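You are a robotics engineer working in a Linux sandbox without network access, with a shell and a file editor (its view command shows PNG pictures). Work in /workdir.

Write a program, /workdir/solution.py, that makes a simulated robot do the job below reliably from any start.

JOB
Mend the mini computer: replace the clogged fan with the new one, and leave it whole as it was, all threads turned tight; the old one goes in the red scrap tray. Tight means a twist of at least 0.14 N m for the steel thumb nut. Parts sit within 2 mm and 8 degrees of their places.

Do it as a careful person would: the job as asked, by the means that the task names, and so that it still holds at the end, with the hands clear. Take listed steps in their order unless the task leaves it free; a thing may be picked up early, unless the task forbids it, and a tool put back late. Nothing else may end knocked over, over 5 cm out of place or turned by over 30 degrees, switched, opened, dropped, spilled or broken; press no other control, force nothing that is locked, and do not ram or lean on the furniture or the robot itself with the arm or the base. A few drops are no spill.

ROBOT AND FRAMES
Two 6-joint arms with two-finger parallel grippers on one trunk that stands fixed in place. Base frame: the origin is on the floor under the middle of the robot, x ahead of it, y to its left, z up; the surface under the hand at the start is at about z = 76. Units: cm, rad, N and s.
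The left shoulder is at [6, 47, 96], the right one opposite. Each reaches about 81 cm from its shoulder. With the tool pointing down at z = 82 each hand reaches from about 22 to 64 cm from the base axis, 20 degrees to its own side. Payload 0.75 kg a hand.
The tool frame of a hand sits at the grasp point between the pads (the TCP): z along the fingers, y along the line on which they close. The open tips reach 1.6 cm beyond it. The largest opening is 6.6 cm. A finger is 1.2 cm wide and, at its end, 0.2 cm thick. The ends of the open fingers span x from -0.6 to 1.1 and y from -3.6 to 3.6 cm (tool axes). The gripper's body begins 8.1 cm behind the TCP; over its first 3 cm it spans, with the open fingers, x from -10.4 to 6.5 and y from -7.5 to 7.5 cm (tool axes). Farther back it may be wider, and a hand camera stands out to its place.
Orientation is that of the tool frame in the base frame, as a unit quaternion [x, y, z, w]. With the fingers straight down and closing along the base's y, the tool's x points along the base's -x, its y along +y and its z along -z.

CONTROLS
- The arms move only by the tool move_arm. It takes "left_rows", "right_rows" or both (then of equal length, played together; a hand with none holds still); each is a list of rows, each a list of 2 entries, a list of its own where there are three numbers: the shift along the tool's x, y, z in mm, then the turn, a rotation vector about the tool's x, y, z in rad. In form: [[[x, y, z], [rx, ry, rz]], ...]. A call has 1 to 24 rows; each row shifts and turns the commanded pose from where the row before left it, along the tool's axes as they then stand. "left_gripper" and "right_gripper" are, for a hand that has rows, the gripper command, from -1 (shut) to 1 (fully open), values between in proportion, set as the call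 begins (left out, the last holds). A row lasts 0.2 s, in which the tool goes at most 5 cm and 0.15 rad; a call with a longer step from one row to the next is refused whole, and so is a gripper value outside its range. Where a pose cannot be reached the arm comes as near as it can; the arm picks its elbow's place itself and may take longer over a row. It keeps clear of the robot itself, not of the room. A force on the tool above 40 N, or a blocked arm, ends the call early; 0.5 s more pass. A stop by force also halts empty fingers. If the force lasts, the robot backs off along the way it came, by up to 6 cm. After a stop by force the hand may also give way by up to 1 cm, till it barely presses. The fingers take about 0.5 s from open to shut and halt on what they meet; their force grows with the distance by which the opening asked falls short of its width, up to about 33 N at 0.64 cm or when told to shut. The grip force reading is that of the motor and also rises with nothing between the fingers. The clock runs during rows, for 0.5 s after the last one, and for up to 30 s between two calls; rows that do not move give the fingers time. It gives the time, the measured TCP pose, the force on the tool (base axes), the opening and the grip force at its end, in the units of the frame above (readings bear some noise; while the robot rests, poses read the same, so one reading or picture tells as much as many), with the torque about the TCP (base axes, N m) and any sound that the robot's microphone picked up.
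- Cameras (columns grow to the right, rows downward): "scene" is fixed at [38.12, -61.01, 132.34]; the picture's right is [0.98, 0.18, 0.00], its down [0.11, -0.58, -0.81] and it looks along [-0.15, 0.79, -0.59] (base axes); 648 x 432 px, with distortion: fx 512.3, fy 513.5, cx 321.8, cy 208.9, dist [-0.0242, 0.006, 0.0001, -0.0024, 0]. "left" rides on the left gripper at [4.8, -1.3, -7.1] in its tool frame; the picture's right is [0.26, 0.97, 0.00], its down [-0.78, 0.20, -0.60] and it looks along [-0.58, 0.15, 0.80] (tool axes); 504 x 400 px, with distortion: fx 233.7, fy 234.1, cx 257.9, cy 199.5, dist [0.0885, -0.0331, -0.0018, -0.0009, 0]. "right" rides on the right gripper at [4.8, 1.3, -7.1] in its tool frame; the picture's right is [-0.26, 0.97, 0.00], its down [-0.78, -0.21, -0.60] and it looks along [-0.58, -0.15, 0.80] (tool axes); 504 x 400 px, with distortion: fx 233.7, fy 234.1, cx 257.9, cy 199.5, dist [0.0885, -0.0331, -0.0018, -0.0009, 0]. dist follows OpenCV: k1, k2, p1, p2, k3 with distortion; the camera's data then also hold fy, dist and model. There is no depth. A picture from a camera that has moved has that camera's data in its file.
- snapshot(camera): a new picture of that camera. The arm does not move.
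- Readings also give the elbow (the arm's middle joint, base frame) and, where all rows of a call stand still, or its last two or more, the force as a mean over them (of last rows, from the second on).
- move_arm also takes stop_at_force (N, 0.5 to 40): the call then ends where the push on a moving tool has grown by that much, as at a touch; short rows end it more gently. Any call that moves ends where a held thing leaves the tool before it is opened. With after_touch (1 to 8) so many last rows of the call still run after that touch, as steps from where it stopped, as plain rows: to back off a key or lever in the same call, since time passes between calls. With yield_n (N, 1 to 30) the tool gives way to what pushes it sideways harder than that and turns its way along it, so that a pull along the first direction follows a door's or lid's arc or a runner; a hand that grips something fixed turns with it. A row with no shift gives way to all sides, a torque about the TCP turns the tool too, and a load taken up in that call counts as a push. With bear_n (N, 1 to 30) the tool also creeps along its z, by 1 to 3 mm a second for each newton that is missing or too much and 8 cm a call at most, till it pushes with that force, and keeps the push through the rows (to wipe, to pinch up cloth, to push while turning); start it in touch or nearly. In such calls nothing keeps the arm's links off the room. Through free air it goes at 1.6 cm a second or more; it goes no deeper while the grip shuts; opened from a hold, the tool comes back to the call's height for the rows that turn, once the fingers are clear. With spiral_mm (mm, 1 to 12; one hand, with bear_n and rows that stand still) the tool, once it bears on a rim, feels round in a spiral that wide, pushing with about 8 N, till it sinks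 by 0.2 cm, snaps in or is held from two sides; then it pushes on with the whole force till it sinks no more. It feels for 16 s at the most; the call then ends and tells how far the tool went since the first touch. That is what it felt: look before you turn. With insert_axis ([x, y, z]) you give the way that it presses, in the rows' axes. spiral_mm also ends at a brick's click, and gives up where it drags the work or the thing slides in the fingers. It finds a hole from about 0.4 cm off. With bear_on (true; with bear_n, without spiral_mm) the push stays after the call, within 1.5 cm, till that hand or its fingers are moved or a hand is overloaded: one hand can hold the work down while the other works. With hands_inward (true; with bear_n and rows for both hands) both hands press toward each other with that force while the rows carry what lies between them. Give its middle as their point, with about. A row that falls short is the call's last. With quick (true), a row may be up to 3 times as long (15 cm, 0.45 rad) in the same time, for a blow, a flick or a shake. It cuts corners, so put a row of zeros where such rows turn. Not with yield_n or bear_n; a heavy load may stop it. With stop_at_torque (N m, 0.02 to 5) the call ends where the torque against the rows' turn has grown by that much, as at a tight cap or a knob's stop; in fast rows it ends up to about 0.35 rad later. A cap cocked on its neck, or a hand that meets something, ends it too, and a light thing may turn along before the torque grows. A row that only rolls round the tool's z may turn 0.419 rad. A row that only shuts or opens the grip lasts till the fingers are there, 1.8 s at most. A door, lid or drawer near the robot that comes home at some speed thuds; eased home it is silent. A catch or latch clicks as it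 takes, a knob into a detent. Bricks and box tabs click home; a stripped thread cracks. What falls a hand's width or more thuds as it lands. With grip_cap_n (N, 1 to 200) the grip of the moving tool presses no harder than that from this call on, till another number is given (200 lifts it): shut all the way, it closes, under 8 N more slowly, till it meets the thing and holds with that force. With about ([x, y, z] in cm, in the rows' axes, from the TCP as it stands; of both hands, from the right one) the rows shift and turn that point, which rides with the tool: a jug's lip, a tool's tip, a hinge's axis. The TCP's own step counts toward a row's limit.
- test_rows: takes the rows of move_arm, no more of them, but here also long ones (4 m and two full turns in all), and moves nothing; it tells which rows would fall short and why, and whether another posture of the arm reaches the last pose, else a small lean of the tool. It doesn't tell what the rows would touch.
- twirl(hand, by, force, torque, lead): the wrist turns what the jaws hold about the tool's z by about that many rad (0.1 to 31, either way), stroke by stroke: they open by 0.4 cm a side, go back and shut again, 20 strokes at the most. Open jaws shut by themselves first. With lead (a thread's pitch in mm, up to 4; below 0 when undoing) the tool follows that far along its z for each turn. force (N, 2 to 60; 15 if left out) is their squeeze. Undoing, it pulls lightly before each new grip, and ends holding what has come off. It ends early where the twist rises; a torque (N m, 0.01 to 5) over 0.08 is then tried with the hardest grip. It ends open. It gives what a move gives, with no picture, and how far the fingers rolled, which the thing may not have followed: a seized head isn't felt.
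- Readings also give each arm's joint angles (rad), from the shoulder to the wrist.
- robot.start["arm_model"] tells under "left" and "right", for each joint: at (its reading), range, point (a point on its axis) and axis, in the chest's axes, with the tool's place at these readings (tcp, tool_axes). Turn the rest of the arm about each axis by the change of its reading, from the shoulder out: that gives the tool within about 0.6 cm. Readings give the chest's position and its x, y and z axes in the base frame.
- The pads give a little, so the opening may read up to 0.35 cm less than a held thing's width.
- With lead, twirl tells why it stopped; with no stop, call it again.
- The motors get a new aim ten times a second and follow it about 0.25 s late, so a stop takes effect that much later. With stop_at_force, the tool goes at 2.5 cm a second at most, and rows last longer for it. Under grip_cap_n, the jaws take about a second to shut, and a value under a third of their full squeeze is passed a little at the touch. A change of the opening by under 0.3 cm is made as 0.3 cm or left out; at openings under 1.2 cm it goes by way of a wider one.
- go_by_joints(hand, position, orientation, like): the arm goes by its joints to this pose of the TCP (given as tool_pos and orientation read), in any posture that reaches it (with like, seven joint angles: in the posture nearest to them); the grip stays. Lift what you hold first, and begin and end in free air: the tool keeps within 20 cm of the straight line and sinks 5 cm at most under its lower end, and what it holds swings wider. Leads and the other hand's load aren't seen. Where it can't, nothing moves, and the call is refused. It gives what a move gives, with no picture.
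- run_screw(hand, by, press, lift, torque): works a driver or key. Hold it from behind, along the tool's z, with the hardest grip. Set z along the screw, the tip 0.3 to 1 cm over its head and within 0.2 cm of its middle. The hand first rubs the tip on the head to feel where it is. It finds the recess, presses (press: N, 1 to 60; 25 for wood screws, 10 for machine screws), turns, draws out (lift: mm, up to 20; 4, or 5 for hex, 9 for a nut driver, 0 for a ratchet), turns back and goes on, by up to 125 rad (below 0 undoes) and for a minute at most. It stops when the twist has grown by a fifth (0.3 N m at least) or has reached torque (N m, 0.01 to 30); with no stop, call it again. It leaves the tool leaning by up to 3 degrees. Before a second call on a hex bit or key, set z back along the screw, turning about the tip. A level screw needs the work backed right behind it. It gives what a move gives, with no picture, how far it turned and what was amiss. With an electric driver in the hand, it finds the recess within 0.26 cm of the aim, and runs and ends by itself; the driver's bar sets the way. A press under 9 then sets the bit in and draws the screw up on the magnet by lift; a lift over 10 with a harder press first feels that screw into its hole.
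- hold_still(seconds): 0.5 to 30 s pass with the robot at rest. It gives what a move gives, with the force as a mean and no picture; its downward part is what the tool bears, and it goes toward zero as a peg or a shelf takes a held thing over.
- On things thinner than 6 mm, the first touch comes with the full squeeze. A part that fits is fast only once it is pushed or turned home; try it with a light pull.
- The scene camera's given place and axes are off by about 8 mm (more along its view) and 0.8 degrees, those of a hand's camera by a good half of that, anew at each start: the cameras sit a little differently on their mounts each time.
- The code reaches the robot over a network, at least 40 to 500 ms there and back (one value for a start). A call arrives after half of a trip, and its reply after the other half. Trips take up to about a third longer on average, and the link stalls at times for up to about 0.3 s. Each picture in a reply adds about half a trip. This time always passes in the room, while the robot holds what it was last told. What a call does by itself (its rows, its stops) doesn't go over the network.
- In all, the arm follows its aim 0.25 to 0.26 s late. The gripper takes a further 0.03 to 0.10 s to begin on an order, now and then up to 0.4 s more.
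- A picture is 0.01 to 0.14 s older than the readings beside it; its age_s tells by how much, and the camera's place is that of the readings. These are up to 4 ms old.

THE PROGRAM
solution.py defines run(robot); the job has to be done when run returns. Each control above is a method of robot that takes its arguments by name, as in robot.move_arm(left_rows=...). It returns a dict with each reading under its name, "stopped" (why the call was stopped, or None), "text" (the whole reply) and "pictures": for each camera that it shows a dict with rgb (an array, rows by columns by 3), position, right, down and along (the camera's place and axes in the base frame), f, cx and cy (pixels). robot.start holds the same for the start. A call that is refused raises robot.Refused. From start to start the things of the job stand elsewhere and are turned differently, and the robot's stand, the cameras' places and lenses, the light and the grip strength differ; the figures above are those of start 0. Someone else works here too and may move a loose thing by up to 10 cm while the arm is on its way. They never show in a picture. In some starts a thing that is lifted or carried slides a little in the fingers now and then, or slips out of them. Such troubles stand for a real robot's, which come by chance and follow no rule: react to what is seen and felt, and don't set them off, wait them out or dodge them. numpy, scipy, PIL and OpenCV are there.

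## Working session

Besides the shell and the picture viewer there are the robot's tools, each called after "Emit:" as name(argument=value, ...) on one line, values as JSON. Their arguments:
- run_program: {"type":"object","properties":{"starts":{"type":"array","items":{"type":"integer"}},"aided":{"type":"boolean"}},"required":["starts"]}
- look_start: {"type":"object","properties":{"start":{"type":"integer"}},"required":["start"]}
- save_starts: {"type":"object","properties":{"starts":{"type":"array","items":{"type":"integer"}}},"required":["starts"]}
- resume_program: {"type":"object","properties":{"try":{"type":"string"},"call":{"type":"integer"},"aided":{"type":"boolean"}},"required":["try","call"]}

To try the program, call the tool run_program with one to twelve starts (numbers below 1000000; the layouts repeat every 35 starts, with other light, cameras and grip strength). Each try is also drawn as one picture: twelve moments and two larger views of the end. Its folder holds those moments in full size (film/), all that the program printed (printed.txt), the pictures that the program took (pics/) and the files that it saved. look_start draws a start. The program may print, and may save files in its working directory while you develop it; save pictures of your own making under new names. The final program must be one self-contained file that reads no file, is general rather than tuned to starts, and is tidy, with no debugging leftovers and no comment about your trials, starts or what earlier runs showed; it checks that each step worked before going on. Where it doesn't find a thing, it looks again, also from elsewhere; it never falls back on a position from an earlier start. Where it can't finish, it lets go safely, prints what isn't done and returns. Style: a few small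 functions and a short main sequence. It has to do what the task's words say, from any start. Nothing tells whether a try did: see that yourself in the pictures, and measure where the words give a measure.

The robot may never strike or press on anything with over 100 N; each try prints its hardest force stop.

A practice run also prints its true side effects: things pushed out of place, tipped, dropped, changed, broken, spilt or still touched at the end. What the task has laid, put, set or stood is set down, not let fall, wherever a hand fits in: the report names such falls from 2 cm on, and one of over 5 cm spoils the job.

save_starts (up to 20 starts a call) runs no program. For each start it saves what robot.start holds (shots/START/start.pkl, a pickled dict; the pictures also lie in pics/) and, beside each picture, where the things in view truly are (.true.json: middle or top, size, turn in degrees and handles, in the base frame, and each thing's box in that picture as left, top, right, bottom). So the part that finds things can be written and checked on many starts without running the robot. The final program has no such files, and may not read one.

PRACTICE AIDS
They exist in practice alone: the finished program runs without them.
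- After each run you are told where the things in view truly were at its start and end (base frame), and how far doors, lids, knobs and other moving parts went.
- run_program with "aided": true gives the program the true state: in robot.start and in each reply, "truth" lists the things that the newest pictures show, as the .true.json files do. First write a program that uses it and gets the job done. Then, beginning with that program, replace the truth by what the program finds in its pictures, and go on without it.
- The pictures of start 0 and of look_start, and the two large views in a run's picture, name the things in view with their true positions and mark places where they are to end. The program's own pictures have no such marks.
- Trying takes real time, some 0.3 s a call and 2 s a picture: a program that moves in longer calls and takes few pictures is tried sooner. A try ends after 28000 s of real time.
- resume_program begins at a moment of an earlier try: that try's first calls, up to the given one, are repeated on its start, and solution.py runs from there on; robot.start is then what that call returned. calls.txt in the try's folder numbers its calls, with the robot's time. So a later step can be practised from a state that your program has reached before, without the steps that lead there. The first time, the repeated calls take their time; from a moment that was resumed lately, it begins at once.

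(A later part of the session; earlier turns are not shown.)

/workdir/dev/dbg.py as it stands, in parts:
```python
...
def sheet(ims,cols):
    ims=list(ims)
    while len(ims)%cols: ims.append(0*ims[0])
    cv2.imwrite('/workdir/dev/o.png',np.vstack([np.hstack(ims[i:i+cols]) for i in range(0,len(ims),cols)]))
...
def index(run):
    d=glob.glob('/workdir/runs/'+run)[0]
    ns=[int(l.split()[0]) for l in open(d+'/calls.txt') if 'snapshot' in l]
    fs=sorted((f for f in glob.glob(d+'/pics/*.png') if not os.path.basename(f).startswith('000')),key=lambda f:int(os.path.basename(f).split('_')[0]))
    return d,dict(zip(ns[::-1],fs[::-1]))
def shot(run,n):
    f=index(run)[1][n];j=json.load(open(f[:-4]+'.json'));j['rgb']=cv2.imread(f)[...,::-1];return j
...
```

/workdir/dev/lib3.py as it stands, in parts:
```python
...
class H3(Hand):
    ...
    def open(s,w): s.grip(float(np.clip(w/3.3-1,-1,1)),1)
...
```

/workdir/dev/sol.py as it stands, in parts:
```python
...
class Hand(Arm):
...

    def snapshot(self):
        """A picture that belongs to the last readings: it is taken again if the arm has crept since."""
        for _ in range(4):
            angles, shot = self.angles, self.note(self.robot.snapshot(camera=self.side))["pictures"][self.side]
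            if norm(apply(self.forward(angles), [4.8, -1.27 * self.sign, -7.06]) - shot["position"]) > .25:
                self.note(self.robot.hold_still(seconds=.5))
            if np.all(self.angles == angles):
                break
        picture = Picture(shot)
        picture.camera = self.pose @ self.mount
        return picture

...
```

Emit:
run_program(starts=[654,661,628,629,630,631,632,633,635,636,637,638])

```text
start 654: the program ran to its end; ended at 1376 s after 773 calls; force stops 0; side effects: none; picture: runs/081_start654/film.png
truly, at the start (base frame, cm): mini computer case middle [35.5, 5.6, 78.1], turned -97.0 degrees; vented lid middle [35.5, 5.6, 78.9], turned -97.0 degrees; new fan middle [46.8, -6.8, 76.5], turned 77.0 degrees; steel thumb nut middle [36.1, 10.4, 80.0], turned -97.0 degrees; steel thumb nut middle [35.0, 0.8, 80.0], turned -97.0 degrees; clogged fan middle [35.5, 5.6, 77.9], turned -97.0 degrees; red scrap tray top [35.5, -12.3, 76.4], turned -25.0 degrees; red scrap tray middle [35.5, -12.3, 77.1], turned -25.0 degrees; empty white reel middle [48.5, -24.5, 77.2], turned -70.0 degrees; kitchen scale tare button middle [57.4, -17.5, 77.9], slid to -0.0 (shut 0.0, open 0.2); mug middle [58.0, -32.0, 80.7], turned -120.0 degrees; top desk drawer middle [43.5, -16.9, 61.8], slid to 0.0 (shut 0.0, open 36.0); soldering iron middle [61.1, 19.5, 79.9], turned -90.0 degrees; kitchen scale middle [66.0, -12.0, 76.9], turned -90.0 degrees; green practice board middle [54.5, 31.5, 77.4], turned -90.0 degrees; steel board holder middle [54.5, 31.5, 76.7], turned -90.0 degrees
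truly, at the end (base frame, cm): mini computer case middle [34.7, 5.7, 78.1], turned -95.0 degrees; vented lid middle [34.7, 5.7, 78.9], turned -95.0 degrees; new fan middle [34.7, 5.7, 77.9], turned 175.0 degrees; steel thumb nut middle [35.1, 10.5, 80.0], turned -61.0 degrees; steel thumb nut middle [34.3, 1.0, 80.0], turned -65.0 degrees; clogged fan middle [35.8, -12.3, 76.9], turned 51.0 degrees; red scrap tray top [35.5, -12.3, 76.4], turned -25.0 degrees; red scrap tray middle [35.5, -12.3, 77.1], turned -25.0 degrees; empty white reel middle [48.5, -24.5, 77.2], turned -70.0 degrees; green practice board middle [54.5, 31.5, 77.4], turned -90.0 degrees; steel board holder middle [54.5, 31.5, 76.7], turned -90.0 degrees; mug middle [58.0, -32.0, 80.7], turned -120.0 degrees; kitchen scale tare button middle [57.4, -17.5, 77.9], slid to -0.0 (shut 0.0, open 0.2); top desk drawer middle [43.5, -16.9, 61.8], slid to 0.0 (shut 0.0, open 36.0)
truly, parts that move: kitchen scale tare button slides from 0 (shut) to 2 (open) mm: -0 at the start, -0 to -0 on the way, -0 at the end; top desk drawer slides from 0 (shut) to 360 (open) mm: 0 at the start, 0 to 0 on the way, 0 at the end; spray head slides from 0 (shut) to 5 (open) mm: -0 at the start, -0 to -0 on the way, -0 at the end
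screw on nut: the nut is out of sight

start 661: the program ran to its end; ended at 1470 s after 938 calls; force stops 0; side effects: none; picture: runs/081_start661/film.png
truly, at the start (base frame, cm): mini computer case middle [44.0, 7.1, 78.1], turned -63.0 degrees; vented lid middle [44.0, 7.1, 78.9], turned -63.0 degrees; new fan middle [45.4, -3.9, 76.5], turned -12.0 degrees; steel thumb nut middle [41.9, 11.4, 80.0], turned -63.0 degrees; steel thumb nut middle [46.2, 2.9, 80.0], turned -63.0 degrees; clogged fan middle [44.0, 7.1, 77.9], turned -63.0 degrees; red scrap tray top [40.5, -14.6, 76.4], turned -84.0 degrees; red scrap tray middle [40.5, -14.6, 77.1], turned -84.0 degrees; empty white reel middle [53.5, -9.5, 77.2], turned -70.0 degrees; mug middle [63.0, -17.0, 80.7], turned -120.0 degrees; kitchen scale tare button middle [62.4, -2.5, 77.9], slid to -0.0 (shut 0.0, open 0.2)
truly, at the end (base frame, cm): mini computer case middle [44.2, 7.4, 78.1], turned -62.0 degrees; vented lid middle [44.2, 7.4, 78.9], turned -62.0 degrees; new fan middle [44.2, 7.4, 77.9], turned -152.0 degrees; steel thumb nut middle [42.0, 11.6, 80.0], turned -41.0 degrees; steel thumb nut middle [46.4, 3.1, 80.0], turned -106.0 degrees; clogged fan middle [40.7, -14.5, 76.9], turned -85.0 degrees; red scrap tray top [40.5, -14.6, 76.4], turned -84.0 degrees; red scrap tray middle [40.5, -14.6, 77.1], turned -84.0 degrees; empty white reel middle [53.5, -9.5, 77.2], turned -70.0 degrees
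truly, parts that move: kitchen scale tare button slides from 0 (shut) to 2 (open) mm: -0 at the start, -0 to -0 on the way, -0 at the end; top desk drawer slides from 0 (shut) to 360 (open) mm: 0 at the start, 0 to 0 on the way, 0 at the end; middle desk drawer slides from 0 (shut) to 360 (open) mm: 0 at the start, 0 to 0 on the way, 0 at the end
fit new fan: the new fan does not snap in

start 628: the program ran to its end; ended at 1321 s after 800 calls; force stops 0; side effects: none; picture: runs/081_start628/film.png
truly, at the start (base frame, cm): mini computer case middle [43.5, 10.8, 78.1], turned -55.0 degrees; vented lid middle [43.5, 10.8, 78.9], turned -55.0 degrees; new fan middle [29.0, 9.9, 76.5], turned -89.0 degrees; steel thumb nut middle [40.8, 14.7, 80.0], turned -55.0 degrees; steel thumb nut middle [46.2, 6.8, 80.0], turned -55.0 degrees; clogged fan middle [43.5, 10.8, 77.9], turned -55.0 degrees; red scrap tray top [36.8, -13.3, 76.4], turned -87.0 degrees; red scrap tray middle [36.8, -13.3, 77.1], turned -87.0 degrees; empty white reel middle [48.5, -4.5, 77.2], turned -70.0 degrees; mug middle [58.0, -12.0, 80.7], turned -120.0 degrees; kitchen scale tare button middle [57.4, 2.5, 77.9], slid to -0.0 (shut 0.0, open 0.2); soldering iron middle [61.1, 39.4, 79.9], turned -90.0 degrees; water bottle middle [72.0, -13.0, 86.6], turned -70.0 degrees; kitchen scale middle [66.0, 8.0, 76.9], turned -90.0 degrees; soldering iron rest middle [61.0, 41.0, 78.3], turned -90.0 degrees; green practice board middle [54.5, 51.5, 77.4], turned -90.0 degrees
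truly, at the end (base frame, cm): mini computer case middle [44.6, 13.1, 78.1], turned -40.0 degrees; vented lid middle [44.6, 13.0, 78.9], turned -41.0 degrees; new fan middle [44.6, 13.1, 77.9], turned -40.0 degrees; steel thumb nut middle [40.9, 16.2, 80.0], turned 14.0 degrees; steel thumb nut middle [48.3, 10.0, 80.0], turned 24.0 degrees; clogged fan middle [36.9, -13.3, 76.9], turned 2.0 degrees; red scrap tray top [37.0, -13.3, 76.4], turned -88.0 degrees; red scrap tray middle [37.0, -13.3, 77.1], turned -88.0 degrees; soldering iron middle [61.1, 39.4, 79.9], turned -90.0 degrees; soldering iron rest middle [61.0, 41.0, 78.3], turned -90.0 degrees; empty white reel middle [48.5, -4.5, 77.2], turned -70.0 degrees; mug middle [58.0, -12.0, 80.7], turned -120.0 degrees
truly, parts that move: kitchen scale tare button slides from 0 (shut) to 2 (open) mm: -0 at the start, -0 to -0 on the way, -0 at the end; top desk drawer slides from 0 (shut) to 360 (open) mm: 0 at the start, 0 to 0 on the way, 0 at the end; soldering switch slides from 0 (shut) to 12 (open) mm: 0 at the start, 0 to 0 on the way, 0 at the end; middle desk drawer slides from 0 (shut) to 360 (open) mm: 0 at the start, 0 to 0 on the way, 0 at the end
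take off lid: stopped in row 5 (left hand): the held thing left the tool; the commanded pose is now the measured one
take off lid: stopped in row 5 (left hand): the held thing left the tool; the commanded pose is now the measured one
take off lid: stopped in row 5 (left hand): the held thing left the tool; the commanded pose is now the measured one
scrap old fan: the old fan is out of sight

start 629: the program ran to its end; ended at 1376 s after 766 calls; force stops 0; side effects: none; picture: runs/081_start629/film.png
truly, at the start (base frame, cm): mini computer case middle [38.9, 6.9, 78.1], turned -103.0 degrees; vented lid middle [38.9, 6.9, 78.9], turned -103.0 degrees; new fan middle [28.7, 1.2, 76.5], turned 109.0 degrees; steel thumb nut middle [40.0, 11.5, 80.0], turned -103.0 degrees; steel thumb nut middle [37.8, 2.2, 80.0], turned -103.0 degrees; clogged fan middle [38.9, 6.9, 77.9], turned -103.0 degrees; red scrap tray top [35.4, -17.4, 76.4], turned 82.0 degrees; red scrap tray middle [35.4, -17.4, 77.1], turned 82.0 degrees; empty white reel middle [48.5, -14.5, 77.2], turned -70.0 degrees; kitchen scale tare button middle [57.4, -7.5, 77.9], slid to -0.0 (shut 0.0, open 0.2); mug middle [58.0, -22.0, 80.7], turned -120.0 degrees; top desk drawer middle [43.5, -6.9, 61.8], slid to 0.0 (shut 0.0, open 36.0); kitchen scale middle [66.0, -2.0, 76.9], turned -90.0 degrees; water bottle middle [72.0, -23.0, 86.6], turned -70.0 degrees
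truly, at the end (base frame, cm): mini computer case middle [38.4, 6.7, 78.1], turned -102.0 degrees; vented lid middle [38.4, 6.7, 78.9], turned -101.0 degrees; new fan middle [38.4, 6.7, 77.9], turned -102.0 degrees; steel thumb nut middle [39.4, 11.4, 80.0], turned -78.0 degrees; steel thumb nut middle [37.5, 2.0, 80.0], turned -26.0 degrees; clogged fan middle [35.4, -17.1, 76.9], turned 97.0 degrees; red scrap tray top [35.5, -17.3, 76.4], turned 82.0 degrees; red scrap tray middle [35.5, -17.3, 77.1], turned 82.0 degrees; empty white reel middle [48.5, -14.5, 77.2], turned -70.0 degrees; green practice board middle [54.5, 41.5, 77.4], turned -90.0 degrees; steel board holder middle [54.5, 41.5, 76.7], turned -90.0 degrees; mug middle [58.0, -22.0, 80.7], turned -120.0 degrees; soldering iron middle [61.1, 29.4, 79.9], turned -90.0 degrees; soldering iron rest middle [61.0, 31.0, 78.3], turned -90.0 degrees; kitchen scale tare button middle [57.4, -7.5, 77.9], slid to -0.0 (shut 0.0, open 0.2)
truly, parts that move: kitchen scale tare button slides from 0 (shut) to 2 (open) mm: -0 at the start, -0 to -0 on the way, -0 at the end; top desk drawer slides from 0 (shut) to 360 (open) mm: 0 at the start, 0 to 0 on the way, 0 at the end; spray head slides from 0 (shut) to 5 (open) mm: -0 at the start, -0 to -0 on the way, -0 at the end

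start 630: the program ran to its end; ended at 1169 s after 692 calls; force stops 0; side effects: none; picture: runs/081_start630/film.png
truly, at the start (base frame, cm): mini computer case middle [44.2, 10.9, 78.1], turned -102.0 degrees; vented lid middle [44.2, 10.9, 78.9], turned -102.0 degrees; new fan middle [34.3, 5.3, 76.5], turned 152.0 degrees; steel thumb nut middle [45.2, 15.5, 80.0], turned -102.0 degrees; steel thumb nut middle [43.2, 6.2, 80.0], turned -102.0 degrees; clogged fan middle [44.2, 10.9, 77.9], turned -102.0 degrees; red scrap tray top [39.0, -14.7, 76.4], turned -72.0 degrees; red scrap tray middle [39.0, -14.7, 77.1], turned -72.0 degrees; empty white reel middle [53.5, -9.5, 77.2], turned -70.0 degrees; kitchen scale tare button middle [62.4, -2.5, 77.9], slid to -0.0 (shut 0.0, open 0.2); mug middle [63.0, -17.0, 80.7], turned -120.0 degrees; top desk drawer middle [48.5, -1.9, 61.8], slid to 0.0 (shut 0.0, open 36.0); lid middle [77.0, -18.0, 97.0], turned -70.0 degrees
truly, at the end (base frame, cm): mini computer case middle [43.7, 11.1, 78.1], turned -106.0 degrees; vented lid middle [43.7, 11.0, 78.9], turned -106.0 degrees; new fan middle [43.7, 11.1, 77.9], turned -16.0 degrees; steel thumb nut middle [45.0, 15.7, 80.0], turned -109.0 degrees; steel thumb nut middle [42.4, 6.4, 80.0], turned -122.0 degrees; clogged fan middle [39.2, -14.6, 76.9], turned -27.0 degrees; red scrap tray top [39.0, -14.7, 76.4], turned -72.0 degrees; red scrap tray middle [39.0, -14.7, 77.1], turned -72.0 degrees; empty white reel middle [53.5, -9.5, 77.2], turned -70.0 degrees
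truly, parts that move: kitchen scale tare button slides from 0 (shut) to 2 (open) mm: -0 at the start, -0 to -0 on the way, -0 at the end; top desk drawer slides from 0 (shut) to 360 (open) mm: 0 at the start, 0 to 0 on the way, 0 at the end; middle desk drawer slides from 0 (shut) to 360 (open) mm: 0 at the start, 0 to 0 on the way, 0 at the end

start 631: the program ran to its end; ended at 1224 s after 813 calls; force stops 0; side effects: none; picture: runs/081_start631/film.png
truly, at the start (base frame, cm): mini computer case middle [44.2, 12.5, 78.1], turned -12.0 degrees; vented lid middle [44.2, 12.5, 78.9], turned -12.0 degrees; new fan middle [42.9, 2.7, 76.5], turned -175.0 degrees; steel thumb nut middle [39.5, 13.5, 80.0], turned -12.0 degrees; steel thumb nut middle [48.9, 11.5, 80.0], turned -12.0 degrees; red scrap tray top [35.0, -19.0, 76.4], turned -85.0 degrees; red scrap tray middle [35.0, -19.0, 77.1], turned -85.0 degrees; empty white reel middle [48.5, -14.5, 77.2], turned -70.0 degrees; kitchen scale tare button middle [57.4, -7.5, 77.9], slid to -0.0 (shut 0.0, open 0.2); mug middle [58.0, -22.0, 80.7], turned -120.0 degrees; soldering iron middle [61.1, 29.4, 79.9], turned -90.0 degrees; green practice board middle [54.5, 41.5, 77.4], turned -90.0 degrees; steel board holder middle [54.5, 41.5, 76.7], turned -90.0 degrees; soldering iron rest middle [61.0, 31.0, 78.3], turned -90.0 degrees; kitchen scale middle [66.0, -2.0, 76.9], turned -90.0 degrees; lid middle [72.0, -23.0, 97.0], turned -70.0 degrees
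truly, at the end (base frame, cm): mini computer case middle [43.6, 12.5, 78.1], turned -13.0 degrees; vented lid middle [43.6, 12.6, 78.9], turned -13.0 degrees; new fan middle [43.6, 12.5, 77.9], turned -13.0 degrees; steel thumb nut middle [38.9, 13.6, 80.0], turned 35.0 degrees; steel thumb nut middle [48.3, 11.5, 80.0], turned -19.0 degrees; clogged fan middle [35.0, -19.0, 76.9], turned 95.0 degrees; red scrap tray top [35.0, -19.0, 76.4], turned -85.0 degrees; red scrap tray middle [35.0, -19.0, 77.1], turned -85.0 degrees; empty white reel middle [48.5, -14.5, 77.2], turned -70.0 degrees; green practice board middle [54.5, 41.5, 77.4], turned -90.0 degrees; steel board holder middle [54.5, 41.5, 76.7], turned -90.0 degrees; mug middle [58.0, -22.0, 80.7], turned -120.0 degrees; soldering iron middle [61.1, 29.4, 79.9], turned -90.0 degrees; soldering iron rest middle [61.0, 31.0, 78.3], turned -90.0 degrees
truly, parts that move: kitchen scale tare button slides from 0 (shut) to 2 (open) mm: -0 at the start, -0 to -0 on the way, -0 at the end; top desk drawer slides from 0 (shut) to 360 (open) mm: 0 at the start, 0 to 0 on the way, 0 at the end; soldering switch slides from 0 (shut) to 12 (open) mm: 0 at the start, 0 to 0 on the way, 0 at the end

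start 632: the program ran to its end; ended at 1464 s after 820 calls; force stops 0; side effects: none; picture: runs/081_start632/film.png
truly, at the start (base frame, cm): mini computer case middle [39.5, 15.7, 78.1], turned -61.0 degrees; vented lid middle [39.5, 15.7, 78.9], turned -61.0 degrees; new fan middle [44.5, -1.5, 76.5], turned -24.0 degrees; steel thumb nut middle [37.2, 19.9, 80.0], turned -61.0 degrees; steel thumb nut middle [41.9, 11.5, 80.0], turned -61.0 degrees; clogged fan middle [39.5, 15.7, 77.9], turned -61.0 degrees; red scrap tray top [41.7, -17.9, 76.4], turned -78.0 degrees; red scrap tray middle [41.7, -17.9, 77.1], turned -78.0 degrees; empty white reel middle [53.5, -9.5, 77.2], turned -70.0 degrees; kitchen scale tare button middle [62.4, -2.5, 77.9], slid to -0.0 (shut 0.0, open 0.2); mug middle [63.0, -17.0, 80.7], turned -120.0 degrees; soldering iron middle [66.1, 34.4, 79.9], turned -90.0 degrees; lid middle [77.0, -18.0, 97.0], turned -70.0 degrees; top desk drawer middle [48.5, -1.9, 61.8], slid to 0.0 (shut 0.0, open 36.0)
truly, at the end (base frame, cm): mini computer case middle [39.8, 18.1, 78.1], turned -42.0 degrees; vented lid middle [39.9, 18.1, 78.9], turned -42.0 degrees; new fan middle [39.8, 18.1, 77.9], turned -132.0 degrees; steel thumb nut middle [36.3, 21.3, 80.0], turned -46.0 degrees; steel thumb nut middle [43.4, 14.9, 80.0], turned -6.0 degrees; clogged fan middle [41.5, -18.1, 76.9], turned 57.0 degrees; red scrap tray top [41.5, -18.3, 76.4], turned -78.0 degrees; red scrap tray middle [41.5, -18.3, 77.1], turned -78.0 degrees; empty white reel middle [53.5, -9.5, 77.2], turned -70.0 degrees; steel board holder middle [59.5, 46.5, 76.7], turned -90.0 degrees; soldering iron middle [66.1, 34.4, 79.9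], turned -90.0 degrees
truly, parts that move: kitchen scale tare button slides from 0 (shut) to 2 (open) mm: -0 at the start, -0 to -0 on the way, -0 at the end; top desk drawer slides from 0 (shut) to 360 (open) mm: 0 at the start, 0 to 0 on the way, 0 at the end; middle desk drawer slides from 0 (shut) to 360 (open) mm: 0 at the start, 0 to 0 on the way, 0 at the end
take off lid: stopped in row 21 (left hand): the held thing left the tool; the commanded pose is now the measured one
put on lid: the lid lies where no hand gets at it

start 633: the program ran to its end; ended at 1206 s after 785 calls; force stops 0; side effects: none; picture: runs/081_start633/film.png
truly, at the start (base frame, cm): mini computer case middle [42.7, 7.8, 78.1], turned -86.0 degrees; vented lid middle [42.7, 7.8, 78.9], turned -86.0 degrees; new fan middle [29.6, 9.9, 76.5], turned -67.0 degrees; steel thumb nut middle [42.4, 12.6, 80.0], turned -86.0 degrees; steel thumb nut middle [43.0, 3.0, 80.0], turned -86.0 degrees; red scrap tray top [33.8, -6.8, 76.4], turned -109.0 degrees; red scrap tray middle [33.8, -6.8, 77.1], turned -109.0 degrees; empty white reel middle [48.5, -4.5, 77.2], turned -70.0 degrees; mug middle [58.0, -12.0, 80.7], turned -120.0 degrees; kitchen scale tare button middle [57.4, 2.5, 77.9], slid to -0.0 (shut 0.0, open 0.2); soldering iron middle [61.1, 39.5, 79.9], turned -90.0 degrees; lid middle [72.0, -13.0, 97.0], turned -70.0 degrees; soldering iron rest middle [61.0, 41.0, 78.3], turned -90.0 degrees; water bottle middle [72.0, -13.0, 86.6], turned -70.0 degrees; green practice board middle [54.5, 51.5, 77.4], turned -90.0 degrees; top desk drawer middle [43.5, 3.1, 61.8], slid to 0.0 (shut 0.0, open 36.0)
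truly, at the end (base frame, cm): mini computer case middle [43.0, 7.8, 78.1], turned -87.0 degrees; vented lid middle [43.1, 7.8, 78.9], turned -87.0 degrees; new fan middle [43.0, 7.8, 77.9], turned 3.0 degrees; steel thumb nut middle [42.8, 12.5, 80.0], turned -47.0 degrees; steel thumb nut middle [43.3, 3.0, 80.0], turned -144.0 degrees; clogged fan middle [34.0, -7.3, 76.9], turned 56.0 degrees; red scrap tray top [33.8, -6.9, 76.4], turned -109.0 degrees; red scrap tray middle [33.8, -6.9, 77.1], turned -109.0 degrees; green practice board middle [54.5, 51.5, 77.4], turned -90.0 degrees; soldering iron middle [61.1, 39.5, 79.9], turned -90.0 degrees; steel board holder middle [54.5, 51.5, 76.7], turned -90.0 degrees; soldering iron rest middle [61.0, 41.0, 78.3], turned -90.0 degrees; empty white reel middle [48.5, -4.5, 77.2], turned -70.0 degrees; mug middle [58.0, -12.0, 80.7], turned -120.0 degrees
truly, parts that move: kitchen scale tare button slides from 0 (shut) to 2 (open) mm: -0 at the start, -0 to -0 on the way, -0 at the end; top desk drawer slides from 0 (shut) to 360 (open) mm: 0 at the start, 0 to 0 on the way, 0 at the end; soldering switch slides from 0 (shut) to 12 (open) mm: 0 at the start, 0 to 0 on the way, 0 at the end; middle desk drawer slides from 0 (shut) to 360 (open) mm: 0 at the start, 0 to 0 on the way, 0 at the end
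put on lid: the lid is out of sight

start 635: the program ran to its end; ended at 1265 s after 810 calls; force stops 0; side effects: none; picture: runs/081_start635/film.png
truly, at the start (base frame, cm): mini computer case middle [36.5, 3.7, 78.1], turned -152.0 degrees; vented lid middle [36.5, 3.7, 78.9], turned -152.0 degrees; new fan middle [45.1, -9.9, 76.5], turned 38.0 degrees; steel thumb nut middle [40.7, 6.0, 80.0], turned -152.0 degrees; steel thumb nut middle [32.2, 1.5, 80.0], turned -152.0 degrees; clogged fan middle [36.5, 3.7, 77.9], turned -152.0 degrees; red scrap tray top [32.6, -9.5, 76.4], turned 100.0 degrees; red scrap tray middle [32.6, -9.5, 77.1], turned 100.0 degrees; green practice board middle [54.5, 31.5, 77.4], turned -90.0 degrees; soldering iron middle [61.1, 19.4, 79.9], turned -90.0 degrees; steel board holder middle [54.5, 31.5, 76.7], turned -90.0 degrees; soldering iron rest middle [61.0, 21.0, 78.3], turned -90.0 degrees; empty white reel middle [48.5, -24.5, 77.2], turned -70.0 degrees; kitchen scale tare button middle [57.4, -17.5, 77.9], slid to -0.0 (shut 0.0, open 0.2); white battery charger middle [67.0, 36.5, 77.7], turned -88.0 degrees; spray head middle [79.5, 25.5, 88.3], slid to -0.0 (shut 0.0, open 0.5)
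truly, at the end (base frame, cm): mini computer case middle [36.4, 4.5, 78.1], turned -145.0 degrees; vented lid middle [36.5, 4.5, 78.9], turned -145.0 degrees; steel thumb nut middle [40.4, 7.2, 80.0], turned -150.0 degrees; steel thumb nut middle [32.5, 1.8, 80.0], turned -155.0 degrees; clogged fan middle [32.8, -9.7, 76.9], turned -170.0 degrees; red scrap tray top [32.6, -9.5, 76.4], turned 100.0 degrees; empty white reel middle [48.5, -24.5, 77.2], turned -70.0 degrees; red scrap tray middle [32.6, -9.5, 77.1], turned 100.0 degrees; steel board holder middle [54.5, 31.5, 76.7], turned -90.0 degrees; mug middle [58.0, -32.0, 80.7], turned -120.0 degrees; kitchen scale tare button middle [57.4, -17.5, 77.9], slid to -0.0 (shut 0.0, open 0.2); top desk drawer middle [43.5, -16.9, 61.8], slid to 0.0 (shut 0.0, open 36.0)
truly, parts that move: kitchen scale tare button slides from 0 (shut) to 2 (open) mm: -0 at the start, -0 to -0 on the way, -0 at the end; spray head slides from 0 (shut) to 5 (open) mm: -0 at the start, -0 to -0 on the way, -0 at the end; top desk drawer slides from 0 (shut) to 360 (open) mm: 0 at the start, 0 to 0 on the way, 0 at the end
fit new fan: a pose is out of reach

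start 636: the program ran to its end; ended at 1683 s after 847 calls; force stops 0; side effects: none; picture: runs/081_start636/film.png
truly, at the start (base frame, cm): mini computer case middle [46.0, 2.4, 78.1], turned -107.0 degrees; vented lid middle [46.0, 2.4, 78.9], turned -107.0 degrees; new fan middle [37.5, -8.3, 76.5], turned 103.0 degrees; steel thumb nut middle [47.4, 7.0, 80.0], turned -107.0 degrees; steel thumb nut middle [44.6, -2.2, 80.0], turned -107.0 degrees; clogged fan middle [46.0, 2.4, 77.9], turned -107.0 degrees; red scrap tray top [36.1, -20.5, 76.4], turned 12.0 degrees; red scrap tray middle [36.1, -20.5, 77.1], turned 12.0 degrees; empty white reel middle [48.5, -24.5, 77.2], turned -70.0 degrees; kitchen scale tare button middle [57.4, -17.5, 77.9], slid to -0.0 (shut 0.0, open 0.2); mug middle [58.0, -32.0, 80.7], turned -120.0 degrees; kitchen scale middle [66.0, -12.0, 76.9], turned -90.0 degrees; lid middle [72.0, -33.0, 97.0], turned -70.0 degrees; soldering iron middle [61.1, 19.4, 79.9], turned -90.0 degrees
truly, at the end (base frame, cm): mini computer case middle [45.1, 3.1, 78.1], turned -104.0 degrees; vented lid middle [45.1, 3.2, 78.9], turned -104.0 degrees; new fan middle [45.1, 3.1, 77.9], turned 166.0 degrees; steel thumb nut middle [46.2, 7.8, 80.0], turned -60.0 degrees; steel thumb nut middle [43.9, -1.5, 80.0], turned -57.0 degrees; clogged fan middle [36.1, -20.4, 76.9], turned -3.0 degrees; red scrap tray top [36.1, -20.5, 76.4], turned 12.0 degrees; red scrap tray middle [36.1, -20.5, 77.1], turned 12.0 degrees; empty white reel middle [48.5, -24.5, 77.2], turned -70.0 degrees; steel board holder middle [54.5, 31.5, 76.7], turned -90.0 degrees; mug middle [58.0, -32.0, 80.7], turned -120.0 degrees; top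 desk drawer middle [43.5, -16.9, 61.8], slid to 0.0 (shut 0.0, open 36.0)
truly, parts that move: kitchen scale tare button slides from 0 (shut) to 2 (open) mm: -0 at the start, -0 to -0 on the way, -0 at the end; top desk drawer slides from 0 (shut) to 360 (open) mm: 0 at the start, 0 to 0 on the way, 0 at the end; spray head slides from 0 (shut) to 5 (open) mm: -0 at the start, -0 to -0 on the way, -0 at the end; middle desk drawer slides from 0 (shut) to 360 (open) mm: 0 at the start, 0 to 0 on the way, 0 at the end; soldering switch slides from 0 (shut) to 12 (open) mm: 0 at the start, 0 to 0 on the way, 0 at the end

start 637: the program ran to its end; ended at 1406 s after 742 calls; force stops 0; side effects: none; picture: runs/081_start637/film.png
truly, at the start (base frame, cm): mini computer case middle [37.9, -5.2, 78.1], turned -82.0 degrees; vented lid middle [37.9, -5.2, 78.9], turned -82.0 degrees; new fan middle [49.6, 12.5, 76.5], turned -59.0 degrees; steel thumb nut middle [37.2, -0.5, 80.0], turned -82.0 degrees; steel thumb nut middle [38.5, -10.0, 80.0], turned -82.0 degrees; clogged fan middle [37.9, -5.2, 77.9], turned -82.0 degrees; red scrap tray top [52.5, -3.3, 76.4], turned -163.0 degrees; red scrap tray middle [52.5, -3.3, 77.1], turned -163.0 degrees; soldering iron middle [66.1, 24.4, 79.9], turned -90.0 degrees; empty white reel middle [53.5, -19.5, 77.2], turned -70.0 degrees; kitchen scale tare button middle [62.4, -12.5, 77.9], slid to -0.0 (shut 0.0, open 0.2); soldering iron rest middle [66.0, 26.0, 78.3], turned -90.0 degrees; green practice board middle [59.5, 36.5, 77.4], turned -90.0 degrees; steel board holder middle [59.5, 36.5, 76.7], turned -90.0 degrees
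truly, at the end (base frame, cm): mini computer case middle [37.9, -5.5, 78.1], turned -81.0 degrees; vented lid middle [37.9, -5.5, 78.9], turned -81.0 degrees; new fan middle [37.9, -5.5, 77.9], turned 99.0 degrees; steel thumb nut middle [37.2, -0.8, 80.0], turned -82.0 degrees; steel thumb nut middle [38.6, -10.3, 80.0], turned -93.0 degrees; clogged fan middle [52.5, -3.1, 76.9], turned -73.0 degrees; red scrap tray top [52.5, -3.2, 76.4], turned -163.0 degrees; empty white reel middle [53.5, -19.5, 77.2], turned -70.0 degrees; green practice board middle [59.5, 36.5, 77.4], turned -90.0 degrees; steel board holder middle [59.5, 36.5, 76.7], turned -90.0 degrees; mug middle [63.0, -27.0, 80.7], turned -120.0 degrees; red scrap tray middle [52.5, -3.2, 77.1], turned -163.0 degrees; soldering iron middle [66.1, 24.4, 79.9], turned -90.0 degrees
truly, parts that move: kitchen scale tare button slides from 0 (shut) to 2 (open) mm: -0 at the start, -0 to -0 on the way, -0 at the end; top desk drawer slides from 0 (shut) to 360 (open) mm: 0 at the start, 0 to 0 on the way, 0 at the end; middle desk drawer slides from 0 (shut) to 360 (open) mm: 0 at the start, 0 to 0 on the way, 0 at the end

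start 638: the program ran to its end; ended at 1417 s after 794 calls; force stops 0; side effects: none; picture: runs/081_start638/film.png
truly, at the start (base frame, cm): mini computer case middle [43.1, 5.6, 78.1], turned -116.0 degrees; vented lid middle [43.1, 5.6, 78.9], turned -116.0 degrees; new fan middle [46.4, -7.4, 76.5], turned 131.0 degrees; steel thumb nut middle [45.3, 9.9, 80.0], turned -116.0 degrees; steel thumb nut middle [41.0, 1.3, 80.0], turned -116.0 degrees; clogged fan middle [43.1, 5.6, 77.9], turned -116.0 degrees; red scrap tray top [46.9, -21.7, 76.4], turned -82.0 degrees; red scrap tray middle [46.9, -21.7, 77.1], turned -82.0 degrees; empty white reel middle [58.5, -14.5, 77.2], turned -70.0 degrees; kitchen scale tare button middle [67.4, -7.5, 77.9], slid to -0.0 (shut 0.0, open 0.2); mug middle [68.0, -22.0, 80.7], turned -120.0 degrees
truly, at the end (base frame, cm): mini computer case middle [42.5, 6.3, 78.1], turned -117.0 degrees; vented lid middle [42.5, 6.3, 78.9], turned -116.0 degrees; new fan middle [42.5, 6.3, 77.9], turned 153.0 degrees; steel thumb nut middle [44.6, 10.6, 80.0], turned -128.0 degrees; steel thumb nut middle [40.3, 2.0, 80.0], turned -119.0 degrees; clogged fan middle [46.9, -21.6, 76.9], turned -97.0 degrees; red scrap tray top [46.9, -21.7, 76.4], turned -82.0 degrees; red scrap tray middle [46.9, -21.7, 77.1], turned -82.0 degrees; empty white reel middle [58.5, -14.5, 77.2], turned -70.0 degrees; green practice board middle [64.5, 41.5, 77.4], turned -90.0 degrees; steel board holder middle [64.5, 41.5, 76.7], turned -90.0 degrees
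truly, parts that move: kitchen scale tare button slides from 0 (shut) to 2 (open) mm: -0 at the start, -0 to -0 on the way, -0 at the end; top desk drawer slides from 0 (shut) to 360 (open) mm: 0 at the start, 0 to 0 on the way, 0 at the end; middle desk drawer slides from 0 (shut) to 360 (open) mm: 0 at the start, 0 to 0 on the way, 0 at the end
```

```bash
cd /workdir/dev; cp sol.py good_081.py; cmp sol.py /workdir/solution.py && echo same; grep -nE "open\(|pickle|truth|import |start[0-9]|trial|debug" /workdir/solution.py | cut -c1-120; python -m pyflakes /workdir/solution.py 2>&1 | head -3; python - <<'E'
from dbg import *
ims=[]
for run,t0,t1 in (('081_start635',700,860),('079_start625',660,800)):
    d,ix=index(run)
    ts={int(l.split()[0]):float(l.split()[1]) for l in open(d+'/calls.txt') if 'snapshot' in l}
    ns=[n for n in sorted(ix) if t0<ts[n]<t1]
    for n in [ns[int(k)] for k in np.linspace(0,len(ns)-1,12)]:
        im=cv2.resize(shot(run,n)['rgb'][:300,60:450,::-1],(250,192));cv2.putText(im,f'{run[9:]} {ts[n]:.0f}s',(4,16),0,.5,(0,255,255),2);ims.append(im)
sheet(ims,6)
E
grep -n "roll left -0.5 True" ../runs/080_start619/log.txt | tail -3 | cut -c1-110
```

```text
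same
5:import contextlib
6:import itertools
8:import cv2
9:import numpy as np
10:from scipy.spatial.transform import Rotation
python3.13: No module named pyflakes
510: 607 1083.7   roll left -0.5 True tw -0.170 F -0.4 q6 -2.39 z 81.38
665: 772 1369.6   roll left -0.5 True tw -0.140 F 5.1 q6 -0.36 z 81.23
```

View /workdir/dev/o.png

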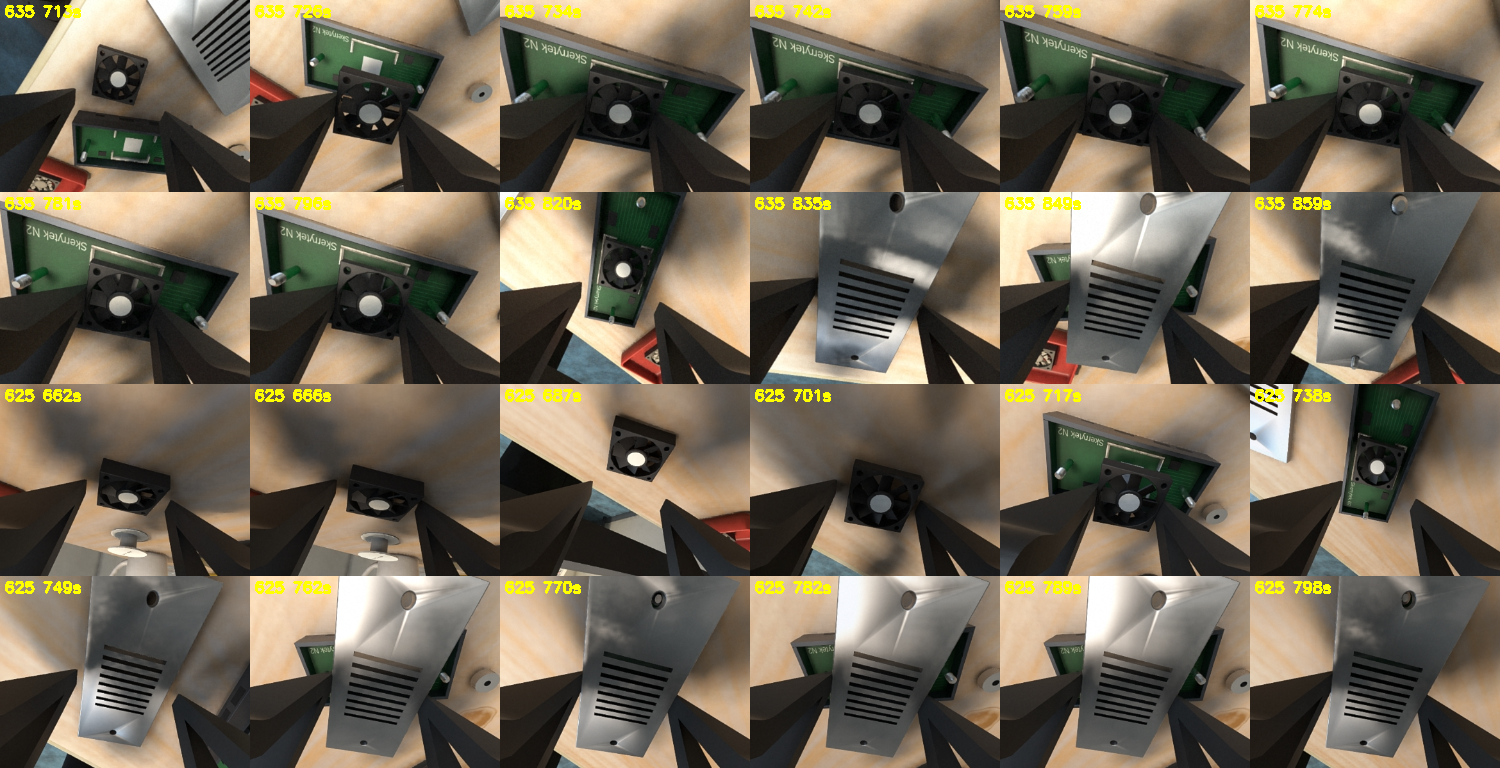

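```bash
cd /workdir/dev; awk '$1>=590 && $1<=608 || $1>=755 && $1<=773' ../runs/080_start619/log.txt | grep -E "turn_nut|roll|!!|press" | sed 's/  */ /g' | cut -c1-170; echo; for f in ../runs/07[124]_*/log.txt; do grep -hE "roll (left|right) -0.5 True" $f | tail -2 | awk '{printf "%s ",$8}'; done; echo; ls *.py | tr '\n' ' '; grep -il "breakaway\|torque\|twist" *.py | tr '\n' ' '
```

```text
 591 1057.5 roll left 0.5 False tw -0.020 F -1.2 q6 -2.05 z 81.40
 594 1063.3 roll left 4.85 False tw 0.010 F -1.6 q6 2.79 z 81.35
 596 1065.7 press left 13 F 10.9 z 81.35
 597 1066.9 !! move_arm [] stopped in row 3 (left hand): the torque grew by the amount asked; the commanded pose is now the measured one []
 597 1066.9 roll left -5.6 True tw -0.080 F -0.1 q6 2.72 z 81.28
 597 1066.9 turn_nut nut -0.5 0.19 0.05
 598 1068.0 press left 0 F -3.0 z 81.28
 600 1072.6 roll left -4.76 False tw 0.050 F 0.0 q6 -2.03 z 81.49
 606 1079.5 press left 18 F 14.7 z 81.24
 607 1083.7 !! move_arm [] stopped in row 10 (left hand): the torque grew by the amount asked; the commanded pose is now the measured one []
 607 1083.7 roll left -0.5 True tw -0.170 F -0.4 q6 -2.39 z 81.38
 755 1345.7 roll left -0.5 False tw 0.150 F 11.8 q6 -0.69 z 81.28
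 755 1345.7 turn_nut nut -5.6 13 0.05 0.2
 756 1346.9 press left 0 F -0.9 z 81.28
 758 1349.4 roll left 0.5 False tw -0.010 F 0.5 q6 -0.21 z 81.41
 761 1354.5 roll left 3.0 False tw 0.000 F 0.2 q6 2.80 z 81.24
 763 1356.8 press left 13 F 15.4 z 81.19
 764 1357.9 !! move_arm [] stopped in row 2 (left hand): the torque grew by the amount asked; the commanded pose is now the measured one []
 764 1357.9 roll left -5.6 True tw -0.180 F 0.1 q6 2.76 z 81.19
 764 1357.9 turn_nut nut -0.5 0.19 0.05
 765 1359.1 press left 0 F 0.2 z 81.19
 767 1362.8 roll left -2.97 False tw 0.010 F -0.4 q6 -0.19 z 81.24
 771 1367.5 press left 18 F 16.8 z 81.35
 772 1369.6 !! move_arm [] stopped in row 5 (left hand): the torque grew by the amount asked; the commanded pose is now the measured one []
 772 1369.6 roll left -0.5 True tw -0.140 F 5.1 q6 -0.36 z 81.23

-0.210 -0.110 -0.080 -0.130 -0.080 -0.120 -0.130 -0.110 0.000 -0.170 -0.160 -0.160 -0.150 -0.100 -0.120 -0.010 -0.090 -0.180 -0.150 -0.130 -0.110 -0.060 -0.110 -0.170 -0.140 -0.090 -0.200 -0.180 -0.090 -0.140 -0.100 -0.100 -0.140 -0.100 -0.150 -0.170 -0.110 -0.190 -0.090 -0.160 -0.100 -0.130 -0.060 -0.210 0.030 -0.180 -0.160 -0.160 -0.120 -0.070 -0.180 -0.070 -0.120 -0.080 -0.050 -0.110 
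a1.py a2.py a3.py a4.py a5.py arm1.py base0.py build.py cam.py cand_078.py cand_081.py chk.py dbg.py dry.py e1.py e2.py e3.py ed.py edge_eval.py edge_eval2.py exp.py f1.py f2.py f3.py good_059.py good_068.py good_073.py good_076.py good_078.py good_081.py kin.py lib2.py lib3.py lv.py m.py m2.py mont.py p57.py p58.py p59.py p61.py pv.py q.py reach.py rect.py sol.py sol_probe.py sol_wrap.py summ.py t1.py t10.py t11.py t12.py t13.py t14.py t15.py t16.py t17.py t18.py t19.py t2.py t20.py t21.py t22.py t23.py t24.py t25.py t26.py t27.py t28.py t29.py t3.py t30.py t31.py t32.py t33.py t34.py t35.py t36.py t37.py t38.py t4.py t5.py t6.py t7.py t8.py t9.py tune.py vis1.py vv.py wrap.py a1.py a3.py a5.py base0.py cand_078.py cand_081.py dry.py e1.py exp.py f1.py f2.py f3.py good_059.py good_068.py good_073.py good_076.py good_078.py good_081.py lib2.py sol.py vis1.py wrap.py 
```

```bash
cd /workdir/dev; ls -lt exp.py f1.py f2.py f3.py e1.py sol_probe.py res.sh | cut -c30-; cat res.sh; cat sol_probe.py | head -30; echo ----; cat exp.py | head -50 | cut -c1-220
```

```text
3 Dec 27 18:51 exp.py
1 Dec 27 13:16 res.sh
2 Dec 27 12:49 sol_probe.py
9 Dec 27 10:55 e1.py
5 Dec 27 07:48 f3.py
9 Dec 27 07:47 f2.py
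5 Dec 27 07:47 f1.py
# res.sh RUN STEP [UNTIL]
cat > /workdir/solution.py <<EOT
import sys
sys.path.insert(0,'/workdir/dev')
import wrap
def run(robot):
    wrap.main(robot,resume=('$1',$2),until=${3:-99},fix=wrap.renew)
EOT
tail -1 /workdir/runs/$1/printed.txt
import sys
sys.path.insert(0,'/workdir/dev')
import wrap,exp,sol
def run(robot):
    f=sol.withdraw
    def withdraw(bench):
        if not wrap.G.get('probed') and all(t.place is None for t in (*bench.nuts,bench.lid)):
            wrap.G['probed']=1;exp.probe(bench)
        f(bench)
    sol.withdraw=withdraw
    wrap.main(robot)
----
import wrap as W,sol,pickle,glob
from sol import *
from wrap import G,log
def which(robot,runs,step):
    """The checkpoint whose arm state is that of robot.start."""
    def d(r):
        b,_=pickle.load(open('/workdir/runs/%s/ck/%d.pkl'%(r,step),'rb'))
        return sum(norm(h.angles-np.array(robot.start[h.side+'_joint angles'])[JOINTS]) for h in b.hands)
    return min(runs,key=d)
def marks(run):
    return {int(a):int(b) for a,b in (x.split(':') for x in open('/workdir/runs/%s/printed.txt'%run).read().split('cpu')[-1].split()[1:])}
def drop(bench,thing,height,tilt,at=(42,15)):
    """Let a thing fall from a tilted hand."""
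    hand=bench.worker;take_upright(bench,thing)
    places,costs=bench.free_places(thing,lambda p:norm(p[:,:2]-[at[0],hand.sign*at[1]],axis=1))
    place=bench.best_place(hand,thing,inv(hand.in_hand),places,costs)[1]
    pose=on_table(place,height)@inv(hand.in_hand);bench.travel(hand,pose)
    for t in (tilt,-tilt,tilt/2):
        if hand.reaches(pose@frame(turn=[0,t,0])): hand.go(pose@frame(turn=[0,t,0]));break
    hand.grip(6.6);hand.view();log('DROPPED',W.tr(thing,on_table(place)))
    thing.lay(place,fallen=True);hand.load=None
def drops(plan):
    todo=list(plan)
    def dropping(bench,*_):
        if not G.get('renewed'): W.renew(bench);G['renewed']=1
        while todo:
            i,*a=todo.pop(0);drop(bench,bench.nuts[i],*a);let_go(bench);sol.tidy_up(bench)
            bench.worker.view();print('after',W.tr(bench.nuts[i],bench.nuts[i].pose))
        raise SystemExit
    return dropping
def tips(plan):
    """Tip a nut on purpose (1: onto its side, 2: upside down), then recover."""
    todo=list(plan)
    def tipping(bench):
        if not G.get('renewed'): W.renew(bench);G['renewed']=1
        while todo:
            i,times=todo.pop(0);nut=bench.nuts[i]
            nut.tip=PI;nut.fallen=True;print(sol.right_nut(bench,nut))
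            if times==2:
                hand=bench.nearest_hand(nut);hand.grip(6.6);sol.find_nut(bench,hand,nut);nut.place[2]+=PI;nut.tip=PI/2;sol.right_nut(bench,nut)
            bench.worker.view();print('TIPPED',times,W.tr(nut,nut.pose));log('TIPPED',W.tr(nut,nut.pose))
            nut.tip=0;nut.fallen=True;sol.tidy_up(bench)
            bench.worker.view();print('after',W.tr(nut,nut.pose))
        raise SystemExit
    return tipping
def rel(bench,nut):
    c=W.tr(bench.case,bench.case.pose);n=W.tr(nut,bench.case.pose@frame(nut.seat))
    return np.nan if not(c and n) else (n['yaw']-c['yaw']+180)%360-180
def probe(bench):
    """Loosen each nut and tighten it slowly: the twist against the true angle."""
```

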